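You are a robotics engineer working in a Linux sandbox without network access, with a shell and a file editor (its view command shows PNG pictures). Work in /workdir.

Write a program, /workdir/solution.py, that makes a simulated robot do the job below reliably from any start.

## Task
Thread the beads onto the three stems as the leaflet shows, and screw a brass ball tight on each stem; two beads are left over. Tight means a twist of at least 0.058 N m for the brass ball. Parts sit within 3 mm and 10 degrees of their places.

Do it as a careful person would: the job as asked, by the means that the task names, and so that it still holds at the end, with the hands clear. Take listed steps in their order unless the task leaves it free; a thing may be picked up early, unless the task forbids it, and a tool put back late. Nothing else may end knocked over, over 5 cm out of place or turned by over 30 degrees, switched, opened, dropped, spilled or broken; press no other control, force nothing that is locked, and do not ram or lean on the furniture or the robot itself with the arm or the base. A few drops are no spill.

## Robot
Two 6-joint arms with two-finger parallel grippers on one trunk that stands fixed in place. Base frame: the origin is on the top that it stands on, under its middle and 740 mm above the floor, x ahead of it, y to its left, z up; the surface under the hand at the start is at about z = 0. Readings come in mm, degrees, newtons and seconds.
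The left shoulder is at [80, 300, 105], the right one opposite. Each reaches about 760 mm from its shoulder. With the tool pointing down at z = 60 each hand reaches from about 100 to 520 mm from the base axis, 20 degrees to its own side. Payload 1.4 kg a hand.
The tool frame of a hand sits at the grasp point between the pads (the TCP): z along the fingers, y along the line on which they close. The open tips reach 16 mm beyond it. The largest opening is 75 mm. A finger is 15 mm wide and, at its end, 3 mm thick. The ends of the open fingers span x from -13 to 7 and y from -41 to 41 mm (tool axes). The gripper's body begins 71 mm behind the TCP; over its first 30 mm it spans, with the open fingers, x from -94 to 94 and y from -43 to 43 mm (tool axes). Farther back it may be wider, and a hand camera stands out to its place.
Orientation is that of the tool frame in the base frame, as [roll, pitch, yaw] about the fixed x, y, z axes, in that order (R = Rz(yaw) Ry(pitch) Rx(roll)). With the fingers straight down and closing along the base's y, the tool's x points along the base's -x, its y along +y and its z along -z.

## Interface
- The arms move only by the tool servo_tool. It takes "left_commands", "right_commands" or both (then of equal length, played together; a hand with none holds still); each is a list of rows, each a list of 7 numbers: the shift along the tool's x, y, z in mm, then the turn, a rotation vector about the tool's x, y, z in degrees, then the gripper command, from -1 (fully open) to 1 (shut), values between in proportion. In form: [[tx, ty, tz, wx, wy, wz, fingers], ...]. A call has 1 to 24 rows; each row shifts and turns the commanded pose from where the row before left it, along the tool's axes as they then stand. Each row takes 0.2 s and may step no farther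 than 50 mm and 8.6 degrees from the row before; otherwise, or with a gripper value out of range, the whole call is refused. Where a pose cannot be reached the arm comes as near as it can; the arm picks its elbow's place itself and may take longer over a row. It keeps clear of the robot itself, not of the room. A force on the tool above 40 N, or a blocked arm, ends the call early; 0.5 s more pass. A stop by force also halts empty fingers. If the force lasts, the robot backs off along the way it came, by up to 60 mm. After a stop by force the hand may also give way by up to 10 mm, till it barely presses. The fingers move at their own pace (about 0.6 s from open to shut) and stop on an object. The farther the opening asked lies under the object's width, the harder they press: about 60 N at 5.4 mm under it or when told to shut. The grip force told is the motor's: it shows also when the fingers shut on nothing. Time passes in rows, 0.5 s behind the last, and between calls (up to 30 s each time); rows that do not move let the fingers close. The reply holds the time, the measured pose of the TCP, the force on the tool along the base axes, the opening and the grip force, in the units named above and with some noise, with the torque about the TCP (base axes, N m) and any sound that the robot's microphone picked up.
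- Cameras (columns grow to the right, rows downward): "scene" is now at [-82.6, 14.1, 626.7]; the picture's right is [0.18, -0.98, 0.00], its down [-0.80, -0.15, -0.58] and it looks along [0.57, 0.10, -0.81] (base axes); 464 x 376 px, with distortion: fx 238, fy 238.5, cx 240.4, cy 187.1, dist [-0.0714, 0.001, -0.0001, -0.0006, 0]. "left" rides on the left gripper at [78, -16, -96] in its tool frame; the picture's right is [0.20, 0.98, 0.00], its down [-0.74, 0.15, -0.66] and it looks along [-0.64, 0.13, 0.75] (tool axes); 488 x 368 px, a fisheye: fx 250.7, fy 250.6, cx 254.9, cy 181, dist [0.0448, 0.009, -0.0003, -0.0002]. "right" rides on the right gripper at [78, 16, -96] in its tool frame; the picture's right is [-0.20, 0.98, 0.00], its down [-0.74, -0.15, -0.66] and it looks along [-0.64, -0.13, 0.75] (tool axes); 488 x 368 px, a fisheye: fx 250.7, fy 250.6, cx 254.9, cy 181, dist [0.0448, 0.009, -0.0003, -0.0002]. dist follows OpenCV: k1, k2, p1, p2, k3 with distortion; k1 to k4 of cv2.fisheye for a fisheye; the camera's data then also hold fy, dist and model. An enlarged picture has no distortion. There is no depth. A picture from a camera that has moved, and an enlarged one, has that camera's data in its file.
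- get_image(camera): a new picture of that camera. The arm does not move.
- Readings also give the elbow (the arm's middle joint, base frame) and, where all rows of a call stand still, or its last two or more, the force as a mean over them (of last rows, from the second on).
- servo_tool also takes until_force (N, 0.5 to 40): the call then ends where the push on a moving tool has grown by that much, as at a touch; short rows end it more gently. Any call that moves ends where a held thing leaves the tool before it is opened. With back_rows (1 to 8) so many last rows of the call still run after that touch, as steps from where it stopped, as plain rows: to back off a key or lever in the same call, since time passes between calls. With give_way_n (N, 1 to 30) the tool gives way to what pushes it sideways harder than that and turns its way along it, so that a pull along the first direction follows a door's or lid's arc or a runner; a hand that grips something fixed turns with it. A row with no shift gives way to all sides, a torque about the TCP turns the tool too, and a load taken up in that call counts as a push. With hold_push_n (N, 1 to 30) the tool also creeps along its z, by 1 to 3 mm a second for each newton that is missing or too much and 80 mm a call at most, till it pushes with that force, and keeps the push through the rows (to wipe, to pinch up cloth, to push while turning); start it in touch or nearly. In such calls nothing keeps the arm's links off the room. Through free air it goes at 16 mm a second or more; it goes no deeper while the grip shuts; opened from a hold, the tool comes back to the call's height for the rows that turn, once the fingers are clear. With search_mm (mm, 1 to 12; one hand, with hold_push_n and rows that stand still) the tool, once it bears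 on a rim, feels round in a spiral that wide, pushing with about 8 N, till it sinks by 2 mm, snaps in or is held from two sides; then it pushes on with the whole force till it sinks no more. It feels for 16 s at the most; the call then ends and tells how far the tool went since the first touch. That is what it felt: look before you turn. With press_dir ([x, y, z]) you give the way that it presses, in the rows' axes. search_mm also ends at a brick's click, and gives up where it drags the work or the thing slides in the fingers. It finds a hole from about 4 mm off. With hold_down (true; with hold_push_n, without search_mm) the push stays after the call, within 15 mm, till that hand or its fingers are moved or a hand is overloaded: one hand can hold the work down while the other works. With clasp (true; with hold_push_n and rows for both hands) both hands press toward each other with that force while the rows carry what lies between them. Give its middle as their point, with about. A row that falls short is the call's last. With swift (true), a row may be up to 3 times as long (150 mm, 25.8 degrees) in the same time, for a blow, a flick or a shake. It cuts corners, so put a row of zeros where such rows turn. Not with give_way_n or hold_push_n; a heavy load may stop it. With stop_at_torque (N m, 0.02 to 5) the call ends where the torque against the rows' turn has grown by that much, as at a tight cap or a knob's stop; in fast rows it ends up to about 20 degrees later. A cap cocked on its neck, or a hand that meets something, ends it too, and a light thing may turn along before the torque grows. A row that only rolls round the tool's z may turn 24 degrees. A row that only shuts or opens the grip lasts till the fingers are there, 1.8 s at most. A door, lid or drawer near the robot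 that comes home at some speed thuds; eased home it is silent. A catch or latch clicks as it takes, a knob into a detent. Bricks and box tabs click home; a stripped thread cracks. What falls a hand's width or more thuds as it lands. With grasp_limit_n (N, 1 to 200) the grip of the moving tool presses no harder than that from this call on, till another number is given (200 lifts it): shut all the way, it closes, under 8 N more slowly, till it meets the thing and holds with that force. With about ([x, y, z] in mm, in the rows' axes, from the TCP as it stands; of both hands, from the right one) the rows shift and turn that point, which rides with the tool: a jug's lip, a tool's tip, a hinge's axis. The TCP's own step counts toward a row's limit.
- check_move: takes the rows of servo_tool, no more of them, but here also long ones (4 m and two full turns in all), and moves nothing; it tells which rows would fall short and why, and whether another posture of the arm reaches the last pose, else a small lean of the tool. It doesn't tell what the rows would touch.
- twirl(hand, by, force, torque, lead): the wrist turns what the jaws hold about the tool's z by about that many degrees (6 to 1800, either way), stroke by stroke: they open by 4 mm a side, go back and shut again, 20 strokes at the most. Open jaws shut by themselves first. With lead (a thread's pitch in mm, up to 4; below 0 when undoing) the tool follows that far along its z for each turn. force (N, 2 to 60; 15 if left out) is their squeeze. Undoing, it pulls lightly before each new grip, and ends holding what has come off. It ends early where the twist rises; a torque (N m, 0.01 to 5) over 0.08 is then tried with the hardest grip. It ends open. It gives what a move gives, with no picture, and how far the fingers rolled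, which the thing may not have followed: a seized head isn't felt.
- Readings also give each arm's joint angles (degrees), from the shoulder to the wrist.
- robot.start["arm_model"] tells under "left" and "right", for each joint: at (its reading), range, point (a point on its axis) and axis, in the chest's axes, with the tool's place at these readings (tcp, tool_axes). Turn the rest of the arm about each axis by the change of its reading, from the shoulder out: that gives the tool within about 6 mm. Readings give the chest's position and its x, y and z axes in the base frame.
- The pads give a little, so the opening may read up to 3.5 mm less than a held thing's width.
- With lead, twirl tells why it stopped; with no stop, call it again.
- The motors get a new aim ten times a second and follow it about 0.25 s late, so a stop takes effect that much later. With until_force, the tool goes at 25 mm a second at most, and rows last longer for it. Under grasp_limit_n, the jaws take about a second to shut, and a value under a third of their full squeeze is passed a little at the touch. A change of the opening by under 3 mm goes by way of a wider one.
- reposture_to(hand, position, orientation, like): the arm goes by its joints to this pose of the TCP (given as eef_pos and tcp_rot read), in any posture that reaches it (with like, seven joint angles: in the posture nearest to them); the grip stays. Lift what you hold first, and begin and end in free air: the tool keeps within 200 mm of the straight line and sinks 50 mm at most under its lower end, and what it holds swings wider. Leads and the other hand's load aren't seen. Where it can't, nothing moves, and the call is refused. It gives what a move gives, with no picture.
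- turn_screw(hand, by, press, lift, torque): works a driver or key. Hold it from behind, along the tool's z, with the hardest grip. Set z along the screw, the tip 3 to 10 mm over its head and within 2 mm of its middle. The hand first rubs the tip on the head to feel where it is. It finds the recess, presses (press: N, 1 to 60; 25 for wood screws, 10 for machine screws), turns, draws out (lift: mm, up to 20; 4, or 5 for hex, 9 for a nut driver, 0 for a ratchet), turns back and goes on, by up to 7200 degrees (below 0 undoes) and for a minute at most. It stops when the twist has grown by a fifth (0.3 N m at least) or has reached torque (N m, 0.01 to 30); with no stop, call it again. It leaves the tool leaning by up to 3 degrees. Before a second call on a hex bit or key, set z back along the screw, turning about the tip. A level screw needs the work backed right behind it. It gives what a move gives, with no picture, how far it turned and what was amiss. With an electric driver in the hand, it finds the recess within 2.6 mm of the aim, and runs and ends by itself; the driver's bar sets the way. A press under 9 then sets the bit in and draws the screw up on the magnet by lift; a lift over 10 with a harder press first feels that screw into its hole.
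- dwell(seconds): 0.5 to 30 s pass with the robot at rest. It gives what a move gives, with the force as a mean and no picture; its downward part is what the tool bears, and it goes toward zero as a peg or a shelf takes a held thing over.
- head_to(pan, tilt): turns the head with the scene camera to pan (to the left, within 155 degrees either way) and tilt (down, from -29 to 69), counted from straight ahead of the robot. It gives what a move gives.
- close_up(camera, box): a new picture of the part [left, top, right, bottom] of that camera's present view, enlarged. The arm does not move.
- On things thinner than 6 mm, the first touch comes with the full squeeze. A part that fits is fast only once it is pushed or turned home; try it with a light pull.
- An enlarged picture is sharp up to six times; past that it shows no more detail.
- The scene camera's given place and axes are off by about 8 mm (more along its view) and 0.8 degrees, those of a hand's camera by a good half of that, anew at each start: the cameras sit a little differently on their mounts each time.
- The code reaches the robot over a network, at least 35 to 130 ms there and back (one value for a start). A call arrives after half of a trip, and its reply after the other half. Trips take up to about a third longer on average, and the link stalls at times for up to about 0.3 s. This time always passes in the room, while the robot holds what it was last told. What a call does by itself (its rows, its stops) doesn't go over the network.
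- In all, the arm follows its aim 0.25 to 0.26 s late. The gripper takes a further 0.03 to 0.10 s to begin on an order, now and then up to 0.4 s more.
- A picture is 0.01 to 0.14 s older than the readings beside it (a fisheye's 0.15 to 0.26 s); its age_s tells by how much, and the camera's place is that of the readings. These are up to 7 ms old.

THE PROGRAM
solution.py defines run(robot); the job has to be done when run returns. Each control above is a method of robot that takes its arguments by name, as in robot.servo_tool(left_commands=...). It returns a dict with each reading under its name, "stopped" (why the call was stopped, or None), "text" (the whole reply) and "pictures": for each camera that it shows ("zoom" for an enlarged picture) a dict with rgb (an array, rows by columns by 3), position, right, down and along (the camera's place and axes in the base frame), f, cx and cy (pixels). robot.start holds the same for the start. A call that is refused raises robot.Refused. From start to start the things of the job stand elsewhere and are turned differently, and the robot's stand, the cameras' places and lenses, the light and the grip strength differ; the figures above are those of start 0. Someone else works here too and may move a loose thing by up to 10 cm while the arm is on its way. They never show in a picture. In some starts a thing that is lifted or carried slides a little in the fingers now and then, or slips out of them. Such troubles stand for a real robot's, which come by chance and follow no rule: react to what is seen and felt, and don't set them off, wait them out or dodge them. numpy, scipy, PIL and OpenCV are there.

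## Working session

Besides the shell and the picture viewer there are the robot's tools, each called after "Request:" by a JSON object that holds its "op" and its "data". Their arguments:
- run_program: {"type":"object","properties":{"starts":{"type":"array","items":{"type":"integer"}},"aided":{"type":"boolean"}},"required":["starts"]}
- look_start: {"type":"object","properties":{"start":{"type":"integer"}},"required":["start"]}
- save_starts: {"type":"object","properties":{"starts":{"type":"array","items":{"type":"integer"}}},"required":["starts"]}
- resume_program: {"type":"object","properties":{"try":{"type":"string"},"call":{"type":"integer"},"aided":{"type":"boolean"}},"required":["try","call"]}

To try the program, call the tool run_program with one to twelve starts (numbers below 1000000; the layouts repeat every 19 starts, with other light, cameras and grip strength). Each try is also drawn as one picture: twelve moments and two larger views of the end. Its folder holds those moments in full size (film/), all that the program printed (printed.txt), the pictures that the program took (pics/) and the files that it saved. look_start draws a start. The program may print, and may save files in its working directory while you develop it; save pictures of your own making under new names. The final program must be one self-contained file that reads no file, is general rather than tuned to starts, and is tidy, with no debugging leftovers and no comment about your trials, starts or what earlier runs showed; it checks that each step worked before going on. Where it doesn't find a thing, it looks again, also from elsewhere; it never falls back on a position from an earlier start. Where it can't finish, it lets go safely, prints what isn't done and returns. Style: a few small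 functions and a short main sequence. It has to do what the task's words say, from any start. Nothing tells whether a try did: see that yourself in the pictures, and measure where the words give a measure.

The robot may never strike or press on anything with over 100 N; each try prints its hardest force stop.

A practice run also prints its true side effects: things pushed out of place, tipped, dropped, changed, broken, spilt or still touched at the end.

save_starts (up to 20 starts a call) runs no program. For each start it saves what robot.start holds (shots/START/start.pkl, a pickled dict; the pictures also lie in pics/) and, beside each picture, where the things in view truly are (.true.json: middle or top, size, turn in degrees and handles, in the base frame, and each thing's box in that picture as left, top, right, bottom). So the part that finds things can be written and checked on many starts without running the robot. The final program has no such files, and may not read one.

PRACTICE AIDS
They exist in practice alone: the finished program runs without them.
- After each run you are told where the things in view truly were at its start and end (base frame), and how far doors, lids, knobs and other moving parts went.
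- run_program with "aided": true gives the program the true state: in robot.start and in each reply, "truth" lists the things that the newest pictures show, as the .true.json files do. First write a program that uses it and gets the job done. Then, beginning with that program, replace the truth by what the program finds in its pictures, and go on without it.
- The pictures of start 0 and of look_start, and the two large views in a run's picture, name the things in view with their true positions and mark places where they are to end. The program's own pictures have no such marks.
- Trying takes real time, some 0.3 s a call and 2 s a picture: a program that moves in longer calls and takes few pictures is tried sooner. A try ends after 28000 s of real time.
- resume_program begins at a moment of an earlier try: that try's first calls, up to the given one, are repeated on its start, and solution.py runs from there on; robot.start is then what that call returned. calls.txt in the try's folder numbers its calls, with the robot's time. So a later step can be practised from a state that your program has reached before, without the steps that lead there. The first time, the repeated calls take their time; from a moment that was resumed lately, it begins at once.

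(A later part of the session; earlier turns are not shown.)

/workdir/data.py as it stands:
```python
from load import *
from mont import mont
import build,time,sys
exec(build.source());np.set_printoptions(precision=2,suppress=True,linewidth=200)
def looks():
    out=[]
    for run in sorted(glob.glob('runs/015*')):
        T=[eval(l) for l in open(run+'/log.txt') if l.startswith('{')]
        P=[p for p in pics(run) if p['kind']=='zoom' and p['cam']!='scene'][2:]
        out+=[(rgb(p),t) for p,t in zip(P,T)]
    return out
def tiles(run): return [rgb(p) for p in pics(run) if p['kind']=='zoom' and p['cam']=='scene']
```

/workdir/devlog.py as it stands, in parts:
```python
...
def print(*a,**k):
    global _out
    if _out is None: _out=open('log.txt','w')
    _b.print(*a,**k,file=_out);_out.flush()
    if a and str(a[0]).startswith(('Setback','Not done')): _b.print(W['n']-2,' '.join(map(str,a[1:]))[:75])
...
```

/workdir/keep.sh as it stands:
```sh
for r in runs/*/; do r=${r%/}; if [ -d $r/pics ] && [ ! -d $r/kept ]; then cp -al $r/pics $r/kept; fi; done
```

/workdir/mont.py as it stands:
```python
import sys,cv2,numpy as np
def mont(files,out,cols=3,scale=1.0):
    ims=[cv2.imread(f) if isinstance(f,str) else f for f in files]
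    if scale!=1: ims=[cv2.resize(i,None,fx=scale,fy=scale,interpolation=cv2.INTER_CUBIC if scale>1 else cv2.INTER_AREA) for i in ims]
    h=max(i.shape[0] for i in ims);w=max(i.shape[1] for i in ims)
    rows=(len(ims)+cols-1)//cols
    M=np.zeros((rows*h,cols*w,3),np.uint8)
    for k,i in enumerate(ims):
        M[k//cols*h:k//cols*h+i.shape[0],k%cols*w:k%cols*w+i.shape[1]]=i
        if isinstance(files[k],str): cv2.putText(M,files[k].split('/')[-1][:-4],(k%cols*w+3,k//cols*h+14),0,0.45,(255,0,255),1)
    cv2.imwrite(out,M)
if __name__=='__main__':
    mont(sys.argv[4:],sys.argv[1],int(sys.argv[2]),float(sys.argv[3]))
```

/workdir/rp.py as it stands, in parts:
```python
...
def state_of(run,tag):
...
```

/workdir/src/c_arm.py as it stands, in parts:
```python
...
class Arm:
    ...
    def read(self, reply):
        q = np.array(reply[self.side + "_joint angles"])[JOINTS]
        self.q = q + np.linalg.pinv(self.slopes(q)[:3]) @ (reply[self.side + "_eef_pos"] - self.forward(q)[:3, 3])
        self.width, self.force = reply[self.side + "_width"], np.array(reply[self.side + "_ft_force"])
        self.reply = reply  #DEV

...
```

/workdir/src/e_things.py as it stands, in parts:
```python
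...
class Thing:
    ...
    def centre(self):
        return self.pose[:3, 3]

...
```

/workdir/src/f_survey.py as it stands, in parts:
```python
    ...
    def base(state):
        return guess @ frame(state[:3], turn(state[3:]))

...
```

Request:
{"op": "run_program", "data": {"starts": [95,96,97,98,100,101,103,105,106,109,111,112], "aided": true}}

```text
start 95: the program ran to its end; ended at 1830 s after 888 calls; force stops 0; side effects: none; picture: runs/028_start95/film.png
truly, at the start (base frame, mm): orange disc bead middle [255.0, 145.0, 18.0], turned -90.0 degrees; teal round bead middle [179.0, -167.0, 9.0], turned 103.0 degrees; yellow barrel bead middle [449.0, -285.0, 25.0], turned 148.0 degrees; white round bead middle [398.0, -245.0, 21.0], turned -123.0 degrees; red double-cone bead middle [294.0, 108.0, 22.0], turned -169.0 degrees; blue barrel bead middle [308.0, -180.0, 25.0], turned -90.0 degrees; white cube bead middle [312.0, 286.0, 8.0], turned 131.0 degrees; red round bead middle [231.0, 204.0, 21.0], turned -177.0 degrees; teal barrel bead middle [225.0, -233.0, 25.0], turned 24.0 degrees; yellow double-cone bead middle [394.0, 156.0, 22.0], turned 9.0 degrees; teal disc bead middle [343.0, -275.0, 18.0], turned -115.0 degrees; blue cube bead middle [335.0, 176.0, 20.0], turned -101.0 degrees; yellow round bead middle [278.0, -237.0, 21.0], turned 23.0 degrees; white disc bead middle [361.0, -180.0, 18.0], turned -90.0 degrees; orange round bead middle [363.0, 241.0, 21.0], turned -86.0 degrees; brass ball middle [188.0, -47.0, 13.0], turned 0.0 degrees
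truly, at the end (base frame, mm): orange disc bead middle [314.0, 12.0, 41.0], turned -121.0 degrees; teal round bead middle [314.0, 10.0, 56.0], turned 132.0 degrees; yellow barrel bead middle [314.0, 11.0, 77.0], turned 130.0 degrees; white round bead middle [314.0, 10.0, 98.0], turned -127.0 degrees; red double-cone bead middle [314.0, 11.0, 116.0], turned 170.0 degrees; blue barrel bead middle [314.0, -45.0, 48.0], turned -68.0 degrees; white cube bead middle [315.0, -44.0, 69.0], turned -154.0 degrees; red round bead middle [315.0, -45.0, 86.0], turned 153.0 degrees; teal barrel bead middle [314.0, -46.0, 107.0], turned 62.0 degrees; yellow double-cone bead middle [314.0, -45.0, 129.0], turned -17.0 degrees; teal disc bead middle [315.0, -101.0, 41.0], turned -80.0 degrees; blue cube bead middle [315.0, -101.0, 55.0], turned 178.0 degrees; white disc bead middle [315.0, -101.0, 86.0], turned -101.0 degrees; orange round bead middle [315.0, -101.0, 100.0], turned -130.0 degrees; brass ball middle [315.0, -45.0, 151.0], turned -30.0 degrees; brass ball middle [315.0, -101.0, 122.0], turned -134.0 degrees
real s 3653 19:07:06

start 96: the program ran to its end; ended at 2059 s after 961 calls; force stops 0; side effects: none; picture: runs/028_start96/film.png
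truly, at the start (base frame, mm): orange disc bead middle [255.0, 245.0, 18.0], turned -90.0 degrees; teal round bead middle [206.0, 8.0, 9.0], turned 123.0 degrees; yellow barrel bead middle [368.0, -184.0, 25.0], turned -73.0 degrees; white round bead middle [361.0, -135.0, 21.0], turned -90.0 degrees; red double-cone bead middle [308.0, 190.0, 22.0], turned -90.0 degrees; blue barrel bead middle [308.0, -80.0, 25.0], turned -90.0 degrees; white cube bead middle [314.0, 367.0, 8.0], turned -169.0 degrees; red round bead middle [243.0, 384.0, 9.0], turned 101.0 degrees; teal barrel bead middle [233.0, -130.0, 25.0], turned -11.0 degrees; yellow double-cone bead middle [389.0, 217.0, 22.0], turned 89.0 degrees; teal disc bead middle [308.0, -190.0, 18.0], turned -90.0 degrees; blue cube bead middle [286.0, 283.0, 20.0], turned -142.0 degrees; yellow round bead middle [308.0, -135.0, 21.0], turned -90.0 degrees; white disc bead middle [361.0, -80.0, 18.0], turned -90.0 degrees; orange round bead middle [388.0, 378.0, 9.0], turned 18.0 degrees; brass ball middle [254.0, 8.0, 25.0], turned -6.0 degrees
truly, at the end (base frame, mm): orange disc bead middle [314.0, 111.0, 41.0], turned -144.0 degrees; teal round bead middle [314.0, 111.0, 56.0], turned 104.0 degrees; yellow barrel bead middle [315.0, 111.0, 77.0], turned -82.0 degrees; white round bead middle [314.0, 110.0, 98.0], turned -128.0 degrees; red double-cone bead middle [314.0, 111.0, 116.0], turned -101.0 degrees; blue barrel bead middle [315.0, 54.0, 48.0], turned -111.0 degrees; white cube bead middle [315.0, 54.0, 69.0], turned 91.0 degrees; red round bead middle [314.0, 55.0, 86.0], turned 91.0 degrees; teal barrel bead middle [315.0, 54.0, 107.0], turned 20.0 degrees; yellow double-cone bead middle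 [315.0, 55.0, 129.0], turned 50.0 degrees; teal disc bead middle [315.0, -2.0, 41.0], turned -62.0 degrees; blue cube bead middle [314.0, -2.0, 55.0], turned -180.0 degrees; white disc bead middle [315.0, -1.0, 86.0], turned -106.0 degrees; orange round bead middle [315.0, -2.0, 100.0], turned -27.0 degrees; brass ball middle [314.0, 111.0, 139.0], turned -12.0 degrees; brass ball middle [315.0, -1.0, 122.0], turned -149.0 degrees
real s 4108 19:16:31

start 97: the program ran to its end; ended at 1943 s after 939 calls; force stops 0; side effects: none; picture: runs/028_start97/film.png
truly, at the start (base frame, mm): orange disc bead middle [108.0, 131.0, 6.0], turned -117.0 degrees; teal round bead middle [260.0, -151.0, 21.0], turned 11.0 degrees; yellow barrel bead middle [468.0, -220.0, 25.0], turned 4.0 degrees; white round bead middle [430.0, -171.0, 21.0], turned 89.0 degrees; red double-cone bead middle [308.0, 140.0, 22.0], turned -90.0 degrees; blue barrel bead middle [308.0, -130.0, 25.0], turned -90.0 degrees; white cube bead middle [295.0, 318.0, 8.0], turned 126.0 degrees; red round bead middle [234.0, 335.0, 9.0], turned 114.0 degrees; teal barrel bead middle [255.0, -185.0, 25.0], turned -90.0 degrees; yellow double-cone bead middle [361.0, 195.0, 22.0], turned -90.0 degrees; teal disc bead middle [321.0, -244.0, 18.0], turned 101.0 degrees; blue cube bead middle [281.0, 222.0, 20.0], turned 146.0 degrees; yellow round bead middle [308.0, -185.0, 21.0], turned -90.0 degrees; white disc bead middle [403.0, -80.0, 18.0], turned -171.0 degrees; orange round bead middle [340.0, 253.0, 21.0], turned 36.0 degrees; brass ball middle [381.0, 80.0, 25.0], turned -104.0 degrees
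truly, at the end (base frame, mm): white round bead middle [314.0, 61.0, 98.0], turned 86.0 degrees; red double-cone bead middle [314.0, 61.0, 116.0], turned -101.0 degrees; white cube bead middle [314.0, 5.0, 69.0], turned -89.0 degrees; red round bead middle [315.0, 6.0, 86.0], turned 107.0 degrees; teal barrel bead middle [314.0, 5.0, 107.0], turned -42.0 degrees; yellow double-cone bead middle [314.0, 6.0, 129.0], turned -122.0 degrees; blue cube bead middle [314.0, -51.0, 55.0], turned 179.0 degrees; white disc bead middle [315.0, -51.0, 86.0], turned 108.0 degrees; orange round bead middle [314.0, -51.0, 100.0], turned -5.0 degrees; brass ball middle [315.0, 61.0, 139.0], turned 173.0 degrees; brass ball middle [315.0, 5.0, 151.0], turned -170.0 degrees; brass ball middle [315.0, -51.0, 122.0], turned -33.0 degrees; red barrel bead middle [255.0, -240.0, 25.0], turned -90.0 degrees
real s 3677 19:08:20

start 98: the program ran to its end; ended at 2413 s after 1220 calls; force stops 0; side effects: none; picture: runs/028_start98/film.png
truly, at the start (base frame, mm): orange disc bead middle [212.0, 166.0, 11.0], turned 13.0 degrees; teal round bead middle [234.0, 18.0, 21.0], turned -49.0 degrees; yellow barrel bead middle [412.0, -173.0, 25.0], turned 54.0 degrees; white round bead middle [356.0, -119.0, 21.0], turned 6.0 degrees; red double-cone bead middle [315.0, 199.0, 22.0], turned -139.0 degrees; blue barrel bead middle [308.0, -80.0, 25.0], turned -90.0 degrees; white cube bead middle [272.0, 331.0, 20.0], turned 116.0 degrees; red round bead middle [176.0, 309.0, 9.0], turned 123.0 degrees; teal barrel bead middle [209.0, -127.0, 13.0], turned 110.0 degrees; yellow double-cone bead middle [402.0, 278.0, 22.0], turned 0.0 degrees; teal disc bead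 middle [308.0, -190.0, 18.0], turned -90.0 degrees; blue cube bead middle [308.0, 245.0, 20.0], turned -90.0 degrees; yellow round bead middle [273.0, -119.0, 21.0], turned 115.0 degrees; white disc bead middle [392.0, -14.0, 18.0], turned -41.0 degrees; orange round bead middle [396.0, 357.0, 9.0], turned 53.0 degrees; brass ball middle [446.0, 156.0, 25.0], turned -120.0 degrees
truly, at the end (base frame, mm): orange disc bead middle [315.0, 112.0, 41.0], turned 164.0 degrees; white round bead middle [315.0, 112.0, 98.0], turned 16.0 degrees; red double-cone bead middle [315.0, 112.0, 116.0], turned -59.0 degrees; white cube bead middle [316.0, 56.0, 69.0], turned 104.0 degrees; teal barrel bead middle [315.0, 56.0, 107.0], turned 121.0 degrees; yellow double-cone bead middle [315.0, 56.0, 129.0], turned -1.0 degrees; blue cube bead middle [316.0, 0.0, 55.0], turned -90.0 degrees; white disc bead middle [317.0, 0.0, 86.0], turned -121.0 degrees; orange round bead middle [316.0, 0.0, 100.0], turned -34.0 degrees; brass ball middle [316.0, 0.0, 122.0], turned -147.0 degrees; brass ball middle [315.0, 112.0, 139.0], turned 109.0 degrees; brass ball middle [316.0, 56.0, 151.0], turned -19.0 degrees; red barrel bead middle [255.0, -190.0, 25.0], turned -90.0 degrees; teal double-cone bead middle [255.0, 190.0, 22.0], turned -90.0 degrees
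0 the arm fell short of its aim
0 the orange disc doesn't come into clear view
0 the arm fell short of its aim
real s 4370 19:20:53

start 100: the program ran to its end; ended at 2116 s after 4068 calls; force stops 0; side effects: none; picture: runs/028_start100/film.png
truly, at the start (base frame, mm): orange disc bead middle [180.0, 201.0, 18.0], turned 87.0 degrees; teal round bead middle [183.0, -147.0, 21.0], turned -6.0 degrees; yellow barrel bead middle [329.0, -287.0, 25.0], turned 38.0 degrees; white round bead middle [311.0, -235.0, 21.0], turned -90.0 degrees; red double-cone bead middle [235.0, 134.0, 22.0], turned 92.0 degrees; blue barrel bead middle [258.0, -180.0, 25.0], turned -90.0 degrees; white cube bead middle [236.0, 266.0, 8.0], turned 153.0 degrees; red round bead middle [119.0, 230.0, 9.0], turned 118.0 degrees; teal barrel bead middle [111.0, -234.0, 13.0], turned -61.0 degrees; yellow double-cone bead middle [313.0, 224.0, 22.0], turned 118.0 degrees; teal disc bead middle [261.0, -308.0, 18.0], turned -78.0 degrees; blue cube bead middle [266.0, 173.0, 20.0], turned 27.0 degrees; yellow round bead middle [271.0, -216.0, 21.0], turned 92.0 degrees; white disc bead middle [311.0, -180.0, 18.0], turned -90.0 degrees; orange round bead middle [293.0, 296.0, 9.0], turned 162.0 degrees; brass ball middle [418.0, 6.0, 25.0], turned 18.0 degrees
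truly, at the end (base frame, mm): orange disc bead middle [265.0, 11.0, 42.0], turned 55.0 degrees; teal round bead middle [265.0, 10.0, 56.0], turned 2.0 degrees; yellow barrel bead middle [265.0, 10.0, 77.0], turned 46.0 degrees; white round bead middle [265.0, 10.0, 98.0], turned -94.0 degrees; red double-cone bead middle [265.0, 11.0, 117.0], turned 68.0 degrees; blue barrel bead middle [265.0, -46.0, 49.0], turned -87.0 degrees; white cube bead middle [266.0, -46.0, 69.0], turned 91.0 degrees; red round bead middle [119.0, 230.0, 9.0], turned 118.0 degrees; teal barrel bead middle [111.0, -234.0, 13.0], turned -61.0 degrees; yellow double-cone bead middle [313.0, 224.0, 22.0], turned 118.0 degrees; teal disc bead middle [261.0, -308.0, 18.0], turned -78.0 degrees; blue cube bead middle [266.0, 173.0, 20.0], turned 27.0 degrees; yellow round bead middle [271.0, -216.0, 21.0], turned 92.0 degrees; white disc bead middle [311.0, -180.0, 18.0], turned -90.0 degrees; orange round bead middle [293.0, 296.0, 9.0], turned 162.0 degrees; brass ball middle [418.0, 6.0, 25.0], turned 18.0 degrees
7 the red round doesn't come into clear view
7 the red round doesn't come into clear view
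7 the arm fell short of its aim
7 there is no way to take the red round
7 the red round doesn't come into clear view
7 the red round doesn't come into clear view
8 red round is not on the middle stem
8 teal barrel is not on the middle stem
8 yellow double-cone is not on the middle stem
8 teal disc is not on the right stem
8 blue cube is not on the right stem
8 yellow round is not on the right stem
8 white disc is not on the right stem
8 orange round is not on the right stem
8 brass ball is not on the right stem
8 brass ball is not tight on the right stem
8 brass ball is not on the left stem
8 brass ball is not tight on the left stem
8 brass ball is not on the middle stem
8 brass ball is not tight on the middle stem
real s 3996 19:13:38

start 101: the program ran to its end; ended at 2191 s after 1048 calls; force stops 0; side effects: none; picture: runs/028_start101/film.png
truly, at the start (base frame, mm): orange disc bead middle [109.0, 144.0, 6.0], turned -52.0 degrees; teal round bead middle [254.0, -98.0, 21.0], turned -52.0 degrees; yellow barrel bead middle [392.0, -195.0, 25.0], turned -36.0 degrees; white round bead middle [352.0, -154.0, 21.0], turned -57.0 degrees; red double-cone bead middle [330.0, 193.0, 22.0], turned 28.0 degrees; blue barrel bead middle [308.0, -80.0, 25.0], turned -90.0 degrees; white cube bead middle [317.0, 327.0, 20.0], turned 63.0 degrees; red round bead middle [241.0, 292.0, 21.0], turned -162.0 degrees; teal barrel bead middle [190.0, -165.0, 13.0], turned -167.0 degrees; yellow double-cone bead middle [361.0, 245.0, 22.0], turned -90.0 degrees; teal disc bead middle [293.0, -253.0, 6.0], turned 80.0 degrees; blue cube bead middle [308.0, 245.0, 20.0], turned -90.0 degrees; yellow round bead middle [308.0, -135.0, 21.0], turned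 -90.0 degrees; white disc bead middle [361.0, -80.0, 18.0], turned -90.0 degrees; orange round bead middle [393.0, 332.0, 21.0], turned 141.0 degrees; brass ball middle [212.0, 81.0, 13.0], turned 93.0 degrees
truly, at the end (base frame, mm): orange disc bead middle [314.0, 111.0, 41.0], turned -52.0 degrees; teal round bead middle [315.0, 111.0, 56.0], turned -11.0 degrees; yellow barrel bead middle [315.0, 111.0, 77.0], turned -35.0 degrees; white round bead middle [315.0, 111.0, 98.0], turned -36.0 degrees; red double-cone bead middle [315.0, 111.0, 116.0], turned 92.0 degrees; blue barrel bead middle [315.0, 55.0, 48.0], turned 71.0 degrees; white cube bead middle [315.0, 55.0, 69.0], turned 90.0 degrees; red round bead middle [316.0, 55.0, 86.0], turned 154.0 degrees; teal barrel bead middle [315.0, 54.0, 107.0], turned -122.0 degrees; yellow double-cone bead middle [315.0, 54.0, 129.0], turned -142.0 degrees; teal disc bead middle [315.0, -1.0, 41.0], turned 159.0 degrees; blue cube bead middle [315.0, -1.0, 55.0], turned -90.0 degrees; yellow round bead middle [316.0, -1.0, 72.0], turned -73.0 degrees; white disc bead middle [316.0, -1.0, 86.0], turned -100.0 degrees; orange round bead middle [316.0, -1.0, 100.0], turned 109.0 degrees; brass ball middle [316.0, -1.0, 122.0], turned 62.0 degrees
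5 the blue barrel lies askew in the fingers
5 the arm fell short of its aim
19 there is no way to take the brass ball
19 there is no way to take the brass ball
19 there is no way to take the brass ball
19 there is no way to take the brass ball
19 there is no way to take the brass ball
19 there is no way to take the brass ball
20 brass ball is not on the middle stem
20 brass ball is not tight on the middle stem
real s 3838 19:11:47

start 103: the program ran to its end; ended at 1880 s after 938 calls; force stops 0; side effects: none; picture: runs/028_start103/film.png
truly, at the start (base frame, mm): orange disc bead middle [121.0, 60.0, 6.0], turned 10.0 degrees; teal round bead middle [288.0, -179.0, 21.0], turned 99.0 degrees; yellow barrel bead middle [427.0, -282.0, 25.0], turned -29.0 degrees; white round bead middle [426.0, -218.0, 21.0], turned -58.0 degrees; red double-cone bead middle [308.0, 90.0, 22.0], turned -90.0 degrees; blue barrel bead middle [333.0, -175.0, 25.0], turned -111.0 degrees; white cube bead middle [308.0, 200.0, 20.0], turned -90.0 degrees; red round bead middle [279.0, 309.0, 9.0], turned 163.0 degrees; teal barrel bead middle [210.0, -250.0, 13.0], turned -123.0 degrees; yellow double-cone bead middle [361.0, 145.0, 22.0], turned -90.0 degrees; teal disc bead middle [338.0, -285.0, 18.0], turned 83.0 degrees; blue cube bead middle [308.0, 145.0, 20.0], turned -90.0 degrees; yellow round bead middle [308.0, -235.0, 21.0], turned -90.0 degrees; white disc bead middle [412.0, -123.0, 18.0], turned -79.0 degrees; orange round bead middle [385.0, 287.0, 9.0], turned 151.0 degrees; brass ball middle [235.0, -22.0, 25.0], turned 4.0 degrees
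truly, at the end (base frame, mm): orange disc bead middle [315.0, 11.0, 41.0], turned 37.0 degrees; teal round bead middle [315.0, 10.0, 56.0], turned 118.0 degrees; yellow barrel bead middle [315.0, 10.0, 77.0], turned -20.0 degrees; white round bead middle [315.0, 10.0, 98.0], turned -82.0 degrees; red double-cone bead middle [315.0, 10.0, 116.0], turned -101.0 degrees; white cube bead middle [314.0, -45.0, 69.0], turned 180.0 degrees; red round bead middle [314.0, -45.0, 86.0], turned 89.0 degrees; teal barrel bead middle [314.0, -45.0, 107.0], turned -88.0 degrees; yellow double-cone bead middle [314.0, -45.0, 129.0], turned -123.0 degrees; teal disc bead middle [314.0, -102.0, 41.0], turned 138.0 degrees; blue cube bead middle [315.0, -101.0, 55.0], turned -95.0 degrees; white disc bead middle [314.0, -101.0, 86.0], turned -179.0 degrees; orange round bead middle [314.0, -101.0, 100.0], turned 99.0 degrees; brass ball middle [314.0, -45.0, 151.0], turned -45.0 degrees; brass ball middle [315.0, 11.0, 139.0], turned -39.0 degrees; brass ball middle [314.0, -101.0, 122.0], turned 140.0 degrees
13 the white disc lies askew in the fingers
real s 3667 19:08:59

start 105: the program ran to its end; ended at 1254 s after 947 calls; force stops 0; side effects: none; picture: runs/028_start105/film.png
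truly, at the start (base frame, mm): orange disc bead middle [179.0, 188.0, 18.0], turned -143.0 degrees; teal round bead middle [123.0, -130.0, 9.0], turned -179.0 degrees; yellow barrel bead middle [359.0, -258.0, 25.0], turned -58.0 degrees; white round bead middle [311.0, -235.0, 21.0], turned -90.0 degrees; red double-cone bead middle [258.0, 90.0, 22.0], turned -90.0 degrees; blue barrel bead middle [268.0, -201.0, 25.0], turned 174.0 degrees; white cube bead middle [241.0, 230.0, 20.0], turned 160.0 degrees; red round bead middle [140.0, 234.0, 9.0], turned -58.0 degrees; teal barrel bead middle [205.0, -235.0, 25.0], turned -90.0 degrees; yellow double-cone bead middle [364.0, 177.0, 22.0], turned -95.0 degrees; teal disc bead middle [258.0, -308.0, 18.0], turned -21.0 degrees; blue cube bead middle [258.0, 145.0, 20.0], turned -90.0 degrees; yellow round bead middle [258.0, -235.0, 21.0], turned -90.0 degrees; white disc bead middle [311.0, -180.0, 18.0], turned -90.0 degrees; orange round bead middle [318.0, 298.0, 9.0], turned 25.0 degrees; brass ball middle [384.0, 264.0, 13.0], turned 131.0 degrees
truly, at the end (base frame, mm): orange disc bead middle [265.0, 11.0, 42.0], turned -167.0 degrees; teal round bead middle [265.0, 11.0, 56.0], turned -178.0 degrees; yellow barrel bead middle [265.0, 11.0, 77.0], turned -48.0 degrees; white round bead middle [265.0, 11.0, 98.0], turned -89.0 degrees; red double-cone bead middle [265.0, 12.0, 117.0], turned -98.0 degrees; white cube bead middle [265.0, -46.0, 69.0], turned -19.0 degrees; red round bead middle [145.0, 256.0, 9.0], turned -62.0 degrees; teal barrel bead middle [205.0, -235.0, 25.0], turned -90.0 degrees; yellow double-cone bead middle [364.0, 177.0, 22.0], turned -95.0 degrees; teal disc bead middle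 [258.0, -308.0, 18.0], turned -21.0 degrees; blue cube bead middle [258.0, 145.0, 20.0], turned -90.0 degrees; yellow round bead middle [258.0, -235.0, 21.0], turned -90.0 degrees; white disc bead middle [311.0, -180.0, 18.0], turned -90.0 degrees; orange round bead middle [318.0, 298.0, 9.0], turned 25.0 degrees; brass ball middle [384.0, 264.0, 13.0], turned 131.0 degrees; brass ball middle [125.0, -87.0, 13.0], turned 118.0 degrees
7 the fingers didn't close on the round
7 the fingers didn't close on the round
7 there is no way to take the red round
7 there is no way to take the red round
7 the red round doesn't come into clear view
7 there is no way to take the red round
8 red round is not on the middle stem
8 teal barrel is not on the middle stem
8 yellow double-cone is not on the middle stem
8 teal disc is not on the right stem
8 blue cube is not on the right stem
8 yellow round is not on the right stem
8 white disc is not on the right stem
8 orange round is not on the right stem
8 brass ball is not on the right stem
8 brass ball is not tight on the right stem
8 brass ball is not on the left stem
8 brass ball is not tight on the left stem
8 brass ball is not on the middle stem
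8 brass ball is not tight on the middle stem
real s 2042 18:41:08

start 106: the program ran to its end; ended at 2119 s after 1195 calls; force stops 0; side effects: none; picture: runs/028_start106/film.png
truly, at the start (base frame, mm): orange disc bead middle [212.0, 96.0, 11.0], turned -68.0 degrees; teal round bead middle [230.0, -221.0, 21.0], turned -180.0 degrees; yellow barrel bead middle [405.0, -400.0, 8.0], turned -176.0 degrees; white round bead middle [439.0, -316.0, 21.0], turned -38.0 degrees; red double-cone bead middle [308.0, 40.0, 22.0], turned -90.0 degrees; blue barrel bead middle [308.0, -230.0, 25.0], turned -90.0 degrees; white cube bead middle [308.0, 150.0, 20.0], turned -90.0 degrees; red round bead middle [275.0, 192.0, 21.0], turned -49.0 degrees; teal barrel bead middle [255.0, -285.0, 25.0], turned -90.0 degrees; yellow double-cone bead middle [432.0, 87.0, 22.0], turned -92.0 degrees; teal disc bead middle [282.0, -398.0, 6.0], turned -75.0 degrees; blue cube bead middle [334.0, 103.0, 20.0], turned -94.0 degrees; yellow round bead middle [340.0, -291.0, 21.0], turned 156.0 degrees; white disc bead middle [420.0, -257.0, 18.0], turned 2.0 degrees; orange round bead middle [404.0, 141.0, 21.0], turned 60.0 degrees; brass ball middle [249.0, -153.0, 25.0], turned -174.0 degrees
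truly, at the end (base frame, mm): red double-cone bead middle [314.0, -40.0, 116.0], turned -74.0 degrees; white cube bead middle [314.0, -95.0, 69.0], turned -178.0 degrees; red round bead middle [314.0, -95.0, 86.0], turned -112.0 degrees; yellow double-cone bead middle [314.0, -96.0, 129.0], turned -119.0 degrees; blue cube bead middle [314.0, -152.0, 55.0], turned -91.0 degrees; orange round bead middle [315.0, -151.0, 100.0], turned 18.0 degrees; brass ball middle [314.0, -152.0, 122.0], turned -167.0 degrees; brass ball middle [314.0, -40.0, 139.0], turned 180.0 degrees; brass ball middle [314.0, -96.0, 151.0], turned -118.0 degrees; red barrel bead middle [255.0, -340.0, 25.0], turned -90.0 degrees
13 the white disc lies askew in the fingers
real s 3867 19:11:26

start 109: the program ran to its end; ended at 2286 s after 1096 calls; force stops 0; side effects: none; picture: runs/028_start109/film.png
truly, at the start (base frame, mm): orange disc bead middle [255.0, 45.0, 18.0], turned -90.0 degrees; teal round bead middle [189.0, -291.0, 10.0], turned 136.0 degrees; yellow barrel bead middle [410.0, -443.0, 13.0], turned -121.0 degrees; white round bead middle [416.0, -344.0, 21.0], turned -3.0 degrees; red double-cone bead middle [308.0, -10.0, 22.0], turned -90.0 degrees; blue barrel bead middle [308.0, -280.0, 25.0], turned -90.0 degrees; white cube bead middle [308.0, 100.0, 20.0], turned -90.0 degrees; red round bead middle [255.0, 100.0, 21.0], turned -90.0 degrees; teal barrel bead middle [194.0, -342.0, 8.0], turned 87.0 degrees; yellow double-cone bead middle [468.0, 48.0, 22.0], turned 130.0 degrees; teal disc bead middle [272.0, -430.0, 18.0], turned -106.0 degrees; blue cube bead middle [308.0, 45.0, 20.0], turned -90.0 degrees; yellow round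 bead middle [308.0, -335.0, 21.0], turned -90.0 degrees; white disc bead middle [416.0, -256.0, 18.0], turned -166.0 degrees; orange round bead middle [346.0, 218.0, 9.0], turned 25.0 degrees; brass ball middle [393.0, 95.0, 25.0], turned 18.0 degrees
truly, at the end (base frame, mm): teal round bead middle [315.0, -90.0, 56.0], turned 176.0 degrees; white round bead middle [315.0, -89.0, 98.0], turned -4.0 degrees; red double-cone bead middle [315.0, -90.0, 116.0], turned -74.0 degrees; white cube bead middle [314.0, -146.0, 69.0], turned 179.0 degrees; red round bead middle [314.0, -145.0, 86.0], turned -115.0 degrees; teal barrel bead middle [315.0, -145.0, 107.0], turned 37.0 degrees; yellow double-cone bead middle [315.0, -145.0, 129.0], turned 118.0 degrees; white disc bead middle [315.0, -202.0, 86.0], turned 179.0 degrees; orange round bead middle [315.0, -202.0, 100.0], turned -17.0 degrees; brass ball middle [314.0, -202.0, 122.0], turned -32.0 degrees; brass ball middle [315.0, -90.0, 139.0], turned -35.0 degrees; brass ball middle [314.0, -146.0, 151.0], turned 84.0 degrees; red barrel bead middle [255.0, -390.0, 25.0], turned -90.0 degrees; three-stem base middle [314.0, -146.0, 79.0], turned -90.0 degrees
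8 the teal barrel won't stand on end
8 the arm fell short of its aim
real s 4349 19:18:42

start 111: the program ran to its end; ended at 1869 s after 899 calls; force stops 0; side effects: none; picture: runs/028_start111/film.png
truly, at the start (base frame, mm): orange disc bead middle [180.0, 210.0, 18.0], turned -165.0 degrees; teal round bead middle [191.0, -151.0, 21.0], turned -31.0 degrees; yellow barrel bead middle [371.0, -290.0, 25.0], turned 89.0 degrees; white round bead middle [419.0, -226.0, 21.0], turned -149.0 degrees; red double-cone bead middle [248.0, 97.0, 22.0], turned -75.0 degrees; blue barrel bead middle [258.0, -180.0, 25.0], turned -90.0 degrees; white cube bead middle [227.0, 267.0, 8.0], turned 147.0 degrees; red round bead middle [176.0, 266.0, 9.0], turned 147.0 degrees; teal barrel bead middle [205.0, -235.0, 25.0], turned -90.0 degrees; yellow double-cone bead middle [400.0, 194.0, 22.0], turned 41.0 degrees; teal disc bead middle [268.0, -301.0, 18.0], turned -169.0 degrees; blue cube bead middle [258.0, 145.0, 20.0], turned -90.0 degrees; yellow round bead middle [258.0, -235.0, 21.0], turned -90.0 degrees; white disc bead middle [412.0, -160.0, 18.0], turned -81.0 degrees; orange round bead middle [339.0, 268.0, 9.0], turned 50.0 degrees; brass ball middle [354.0, -149.0, 25.0], turned 21.0 degrees
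truly, at the end (base frame, mm): orange disc bead middle [265.0, 11.0, 41.0], turned 161.0 degrees; teal round bead middle [264.0, 10.0, 56.0], turned -15.0 degrees; yellow barrel bead middle [265.0, 10.0, 77.0], turned 92.0 degrees; white round bead middle [265.0, 10.0, 98.0], turned -142.0 degrees; red double-cone bead middle [265.0, 10.0, 116.0], turned -79.0 degrees; white cube bead middle [264.0, -46.0, 69.0], turned 66.0 degrees; red round bead middle [264.0, -46.0, 86.0], turned -154.0 degrees; teal barrel bead middle [265.0, -46.0, 107.0], turned -52.0 degrees; yellow double-cone bead middle [265.0, -47.0, 129.0], turned -3.0 degrees; teal disc bead middle [264.0, -103.0, 41.0], turned -112.0 degrees; blue cube bead middle [263.0, -103.0, 55.0], turned -94.0 degrees; white disc bead middle [264.0, -103.0, 86.0], turned -85.0 degrees; orange round bead middle [264.0, -102.0, 100.0], turned -73.0 degrees; brass ball middle [265.0, 10.0, 139.0], turned -15.0 degrees; brass ball middle [264.0, -46.0, 151.0], turned -73.0 degrees; brass ball middle [264.0, -102.0, 122.0], turned -89.0 degrees
real s 3722 19:08:14

start 112: the program ran to its end; ended at 1976 s after 974 calls; force stops 0; side effects: none; picture: runs/028_start112/film.png
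truly, at the start (base frame, mm): orange disc bead middle [205.0, 145.0, 18.0], turned -90.0 degrees; teal round bead middle [183.0, -126.0, 21.0], turned -148.0 degrees; yellow barrel bead middle [367.0, -325.0, 25.0], turned 59.0 degrees; white round bead middle [321.0, -255.0, 21.0], turned -72.0 degrees; red double-cone bead middle [265.0, 98.0, 22.0], turned -36.0 degrees; blue barrel bead middle [252.0, -163.0, 25.0], turned 125.0 degrees; white cube bead middle [258.0, 200.0, 20.0], turned -90.0 degrees; red round bead middle [203.0, 274.0, 9.0], turned -138.0 degrees; teal barrel bead middle [185.0, -237.0, 25.0], turned -109.0 degrees; yellow double-cone bead middle [353.0, 181.0, 22.0], turned 60.0 degrees; teal disc bead middle [229.0, -327.0, 18.0], turned -88.0 degrees; blue cube bead middle [258.0, 145.0, 20.0], turned -90.0 degrees; yellow round bead middle [268.0, -217.0, 21.0], turned -47.0 degrees; white disc bead middle [311.0, -180.0, 18.0], turned -90.0 degrees; orange round bead middle [394.0, 231.0, 21.0], turned -45.0 degrees; brass ball middle [417.0, 138.0, 25.0], turned 86.0 degrees
truly, at the end (base frame, mm): orange disc bead middle [264.0, 11.0, 41.0], turned -110.0 degrees; teal round bead middle [264.0, 10.0, 56.0], turned -129.0 degrees; yellow barrel bead middle [264.0, 10.0, 77.0], turned 57.0 degrees; white round bead middle [264.0, 11.0, 98.0], turned -47.0 degrees; red double-cone bead middle [264.0, 11.0, 116.0], turned 29.0 degrees; blue barrel bead middle [264.0, -45.0, 48.0], turned 44.0 degrees; white cube bead middle [264.0, -45.0, 69.0], turned -178.0 degrees; red round bead middle [264.0, -45.0, 86.0], turned 156.0 degrees; teal barrel bead middle [264.0, -46.0, 107.0], turned -80.0 degrees; yellow double-cone bead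 middle [263.0, -46.0, 129.0], turned 19.0 degrees; teal disc bead middle [264.0, -102.0, 41.0], turned -29.0 degrees; blue cube bead middle [264.0, -102.0, 55.0], turned -93.0 degrees; yellow round bead middle [264.0, -102.0, 72.0], turned -38.0 degrees; white disc bead middle [264.0, -102.0, 86.0], turned -106.0 degrees; orange round bead middle [264.0, -101.0, 100.0], turned -80.0 degrees; brass ball middle [264.0, -101.0, 122.0], turned 48.0 degrees
19 there is no way to take the brass ball
19 there is no way to take the brass ball
19 there is no way to take the brass ball
19 there is no way to take the brass ball
19 there is no way to take the brass ball
19 there is no way to take the brass ball
20 brass ball is not on the middle stem
20 brass ball is not tight on the middle stem
real s 3721 19:08:15
```

```bash
cd /workdir && sh keep.sh; cat lg.sh; sh lg.sh 028_start112 19_0 19_2 | cut -c1-330 | head -80
```

```text
# sh lg.sh run from to
sed -n "/STEP $2/,/STEP $3/p" runs/$1/log.txt | grep -v "check_move\|nudge\|survey\| base \|lowered" | cut -c1-${4:-150}
STEP 19_0 put_on_stem (('brass', 'ball'), 1) t 1519.8 call 765 18:56:45
   fit 142 look 2 [-0.62 -1.08  0.15] 0 [('brass ball', 41)]
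Setback: there is no way to take the brass ball
STEP 19_1 put_on_stem (('brass', 'ball'), 1) t 1552.2 call 781 18:58:03
   fit 145 on stem -18 [ 0.47 -0.76 -0.56]
   fit 146 on stem -1 [-3.5   2.41  7.99]
   fit 147 look 2 [-0.62 -2.07  0.2 ] 0 [('brass ball', 39)]
   TRUE look ('brass', 'ball') depth 0.5 across [-0.11  2.    0.8 ] tilt 0 0
Setback: there is no way to take the brass ball
STEP 19_2 put_on_stem (('brass', 'ball'), 1) t 1629.1 call 817 19:00:02
```

```bash
cd /workdir && sh lg.sh 028_start101 19_0 19_2 | cut -c1-330 | head -60; python3 - <<'E'
import pickle
L=pickle.load(open('/workdir/layouts.pkl','rb'))
for k in range(19):
    print(k,[(t['centre'],t['tilt']) for t in L[k] if 'ball' in t['name']])
E
```

```text
STEP 19_0 put_on_stem (('brass', 'ball'), 1) t 1659.0 call 897 18:58:37
   fit 168 look 1 [ 3.35  1.64 -1.91] 1 [('brass ball', 38)]
Setback: there is no way to take the brass ball
STEP 19_1 put_on_stem (('brass', 'ball'), 1) t 1707.9 call 916 19:00:26
   fit 171 on stem -14 [0.76 1.17 1.25]
   fit 172 on stem -7 [-4.77 -3.67  3.32]
   fit 173 look 1 [ 6.56 -5.05  0.3 ] 0 [('brass ball', 29)]
Setback: there is no way to take the brass ball
STEP 19_2 put_on_stem (('brass', 'ball'), 1) t 1797.7 call 941 19:02:30
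0 [([188.0, -47.0, 13.0], 0), ([479.0, 32.0, 25.0], 0), ([212.0, 72.0, 13.0], 0)]
1 [([254.0, 8.0, 25.0], 0)]
2 [([381.0, 80.0, 25.0], 0), ([243.0, 219.0, 25.0], 0), ([488.0, -47.0, 13.0], 0)]
3 [([446.0, 156.0, 25.0], 0)]
4 [([438.0, 164.0, 25.0], 0)]
5 [([418.0, 6.0, 25.0], 0), ([418.0, 57.0, 25.0], 0), ([395.0, 142.0, 25.0], 0)]
6 [([212.0, 81.0, 13.0], 0), ([383.0, 60.0, 25.0], 0), ([457.0, -167.0, 25.0], 0)]
7 [([198.0, 89.0, 13.0], 0)]
8 [([235.0, -22.0, 25.0], 0)]
9 [([242.0, 252.0, 13.0], 0)]
10 [([384.0, 264.0, 13.0], 0)]
11 [([208.0, -97.0, 13.0], 0)]
12 [([390.0, -21.0, 25.0], 0)]
13 [([257.0, 356.0, 13.0], 0)]
14 [([393.0, 95.0, 25.0], 0)]
15 [([144.0, -38.0, 13.0], 0)]
16 [([354.0, -149.0, 25.0], 0)]
17 [([417.0, 138.0, 25.0], 0)]
18 [([422.0, -78.0, 25.0], 0)]
```

```bash
cd /workdir && export OMP_NUM_THREADS=1 OPENBLAS_NUM_THREADS=1 && python3 - <<'E'
exec(open('rp.py').read())
for run in ('028_start101','028_start112'):
    arms,t=state_of('runs/'+run,'19_1');print(t.base[:3,3],[(s[0].kind,s[0].centre.round()) for s in t.sightings])
    im=[]
E
grep -n "check_move" runs/028_start101/log.txt | tail -3 | cut -c1-250;  grep -n "check_move" runs/028_start112/log.txt | tail -3| cut -c1-250; ls runs/028_start101/fits | tail -32 | tr '\n' ' '; ls runs/028_start112/fits | tail -32| tr '\n' ' '
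```

```text
[304.23  70.29   0.  ] [(('teal', 'double-cone'), array([245., 206.,  21.])), (('red', 'barrel'), array([ 244., -175.,   24.])), (('brass', 'ball'), array([362.,  77.,  28.]))]
[276.43 -40.16   0.  ] [(('teal', 'double-cone'), array([218.,  95.,  21.])), (('red', 'barrel'), array([ 215., -285.,   24.])), (('brass', 'ball'), array([ 170., -281.,   16.]))]
198:   check_move left hand would fall short: row 19, 20 (row 19: the arm would meet the robot's body; short by 4.0 mm and 0.0 degrees; another posture of the arm reaches the last pose)
202:   check_move left hand would fall short: row 15, 16 (row 15: the arm would meet the robot's body; short by 9.0 mm and 0.0 degrees; another posture of the arm reaches the last pose)
280:   check_move left hand would fall short: row 12, 13, 14, 15, 16, 17, 18, 19, 20, 21, 22, 23, 24 (row 12: the arm would meet the robot's body; short by 16.0 mm and 0.0 degrees; no clear posture reaches the last pos
720:   check_move right hand would fall short: row 11, 12, 13, 14, 15, 16, 17, 18, 19, 20, 21, 22, 23, 24 (row 11: the arm would meet the robot's body; short by 14.0 mm and 0.0 degrees; no clear posture reaches the las
721:   check_move right hand would fall short: row 12, 13, 14, 15, 16, 17, 18, 19, 20, 21, 22, 23, 24 (row 12: the arm would meet the robot's body; short by 20.0 mm and 0.0 degrees; no clear posture reaches the last po
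722:   check_move right hand would fall short: row 11, 12, 13, 14, 15, 16, 17, 18, 19, 20, 21, 22, 23, 24 (row 11: the arm would meet the robot's body; short by 13.0 mm and 0.0 degrees; no clear posture reaches the las
164_base.jpg 165_on_stem.jpg 166_scene_base.jpg 167_plan.jpg 168_look.jpg 169_scene_base.jpg 170_plan.jpg 171_on_stem.jpg 172_on_stem.jpg 173_look.jpg 174_scene_base.jpg 175_plan.jpg 176_on_stem.jpg 177_on_stem.jpg 178_look.jpg 179_scene_base.jpg 180_plan.jpg 181_on_stem.jpg 182_on_stem.jpg 183_look.jpg 184_scene_base.jpg 185_plan.jpg 186_on_stem.jpg 187_on_stem.jpg 188_look.jpg 189_scene_base.jpg 190_plan.jpg 191_on_stem.jpg 192_on_stem.jpg 193_look.jpg 194_scene_base.jpg 195_plan.jpg 138_base.jpg 139_base.jpg 140_base.jpg 141_on_stem.jpg 142_look.jpg 143_scene_base.jpg 144_plan.jpg 145_on_stem.jpg 146_on_stem.jpg 147_look.jpg 148_scene_base.jpg 149_plan.jpg 150_on_stem.jpg 151_on_stem.jpg 152_look.jpg 153_scene_base.jpg 154_plan.jpg 155_on_stem.jpg 156_on_stem.jpg 157_look.jpg 158_scene_base.jpg 159_plan.jpg 160_on_stem.jpg 161_on_stem.jpg 162_look.jpg 163_scene_base.jpg 164_plan.jpg 165_on_stem.jpg 166_on_stem.jpg 167_look.jpg 168_scene_base.jpg 169_plan.jpg 
```

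```bash
cd /workdir && python3 mont.py v/a.png 2 0.45 runs/028_start101/fits/170_plan.jpg runs/028_start112/fits/144_plan.jpg && python3 mont.py v/b.png 2 1 runs/028_start101/fits/168_look.jpg runs/028_start112/fits/142_look.jpg; sed -n "/STEP 19_0/,/STEP 19_1/p" runs/028_start112/log.txt | cut -c1-260 | head -40
```

```text
STEP 19_0 put_on_stem (('brass', 'ball'), 1) t 1519.8 call 765 18:56:45
   check_move right hand would fall short: row 13, 14, 15, 16, 17, 18, 19, 20, 21, 22, 23, 24 (row 13: the arm would meet the robot's body; short by 14.0 mm and 0.0 degrees; no clear posture reaches the last pose f
   check_move right hand would fall short: row 12, 13, 14, 15, 16, 17, 18, 19, 20, 21, 22, 23, 24 (row 12: the arm would meet the robot's body; short by 4.0 mm and 0.0 degrees; no clear posture reaches the last pos
   check_move right hand would fall short: row 12, 13, 14, 15, 16, 17, 18, 19, 20, 21, 22, 23, 24 (row 12: the arm would meet the robot's body; short by 35.0 mm and 1.0 degrees; no clear posture reaches the last po
   check_move right hand would fall short: row 12, 13, 14, 15, 16, 17, 18, 19, 20, 21, 22, 23, 24 (row 12: the arm would meet the robot's body; short by 23.0 mm and 1.0 degrees; no clear posture reaches the last po
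   check_move right hand would fall short: row 12, 13, 14, 15, 16, 17, 18, 19, 20, 21, 22, 23, 24 (row 12: the arm would meet the robot's body; short by 30.0 mm and 2.0 degrees; no clear posture reaches the last po
   fit 142 look 2 [-0.62 -1.08  0.15] 0 [('brass ball', 41)]
   check_move right hand would fall short: row 13, 14, 15, 16, 17, 18, 19, 20, 21, 22, 23, 24 (row 13: the arm would meet the robot's body; short by 12.0 mm and 0.0 degrees; no clear posture reaches the last pose f
   check_move right hand would fall short: row 12, 13, 14, 15, 16, 17, 18, 19, 20, 21, 22, 23, 24 (row 12: the arm would meet the robot's body; short by 4.0 mm and 0.0 degrees; no clear posture reaches the last pos
   check_move right hand would fall short: row 11, 12, 13, 14, 15, 16, 17, 18, 19, 20, 21, 22, 23, 24 (row 11: the arm would meet the robot's body; short by 14.0 mm and 0.0 degrees; no clear posture reaches the las
   check_move right hand would fall short: row 12, 13, 14, 15, 16, 17, 18, 19, 20, 21, 22, 23, 24 (row 12: the arm would meet the robot's body; short by 20.0 mm and 0.0 degrees; no clear posture reaches the last po
   check_move right hand would fall short: row 11, 12, 13, 14, 15, 16, 17, 18, 19, 20, 21, 22, 23, 24 (row 11: the arm would meet the robot's body; short by 13.0 mm and 0.0 degrees; no clear posture reaches the las
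Setback: there is no way to take the brass ball
STEP 19_1 put_on_stem (('brass', 'ball'), 1) t 1552.2 call 781 18:58:03
```

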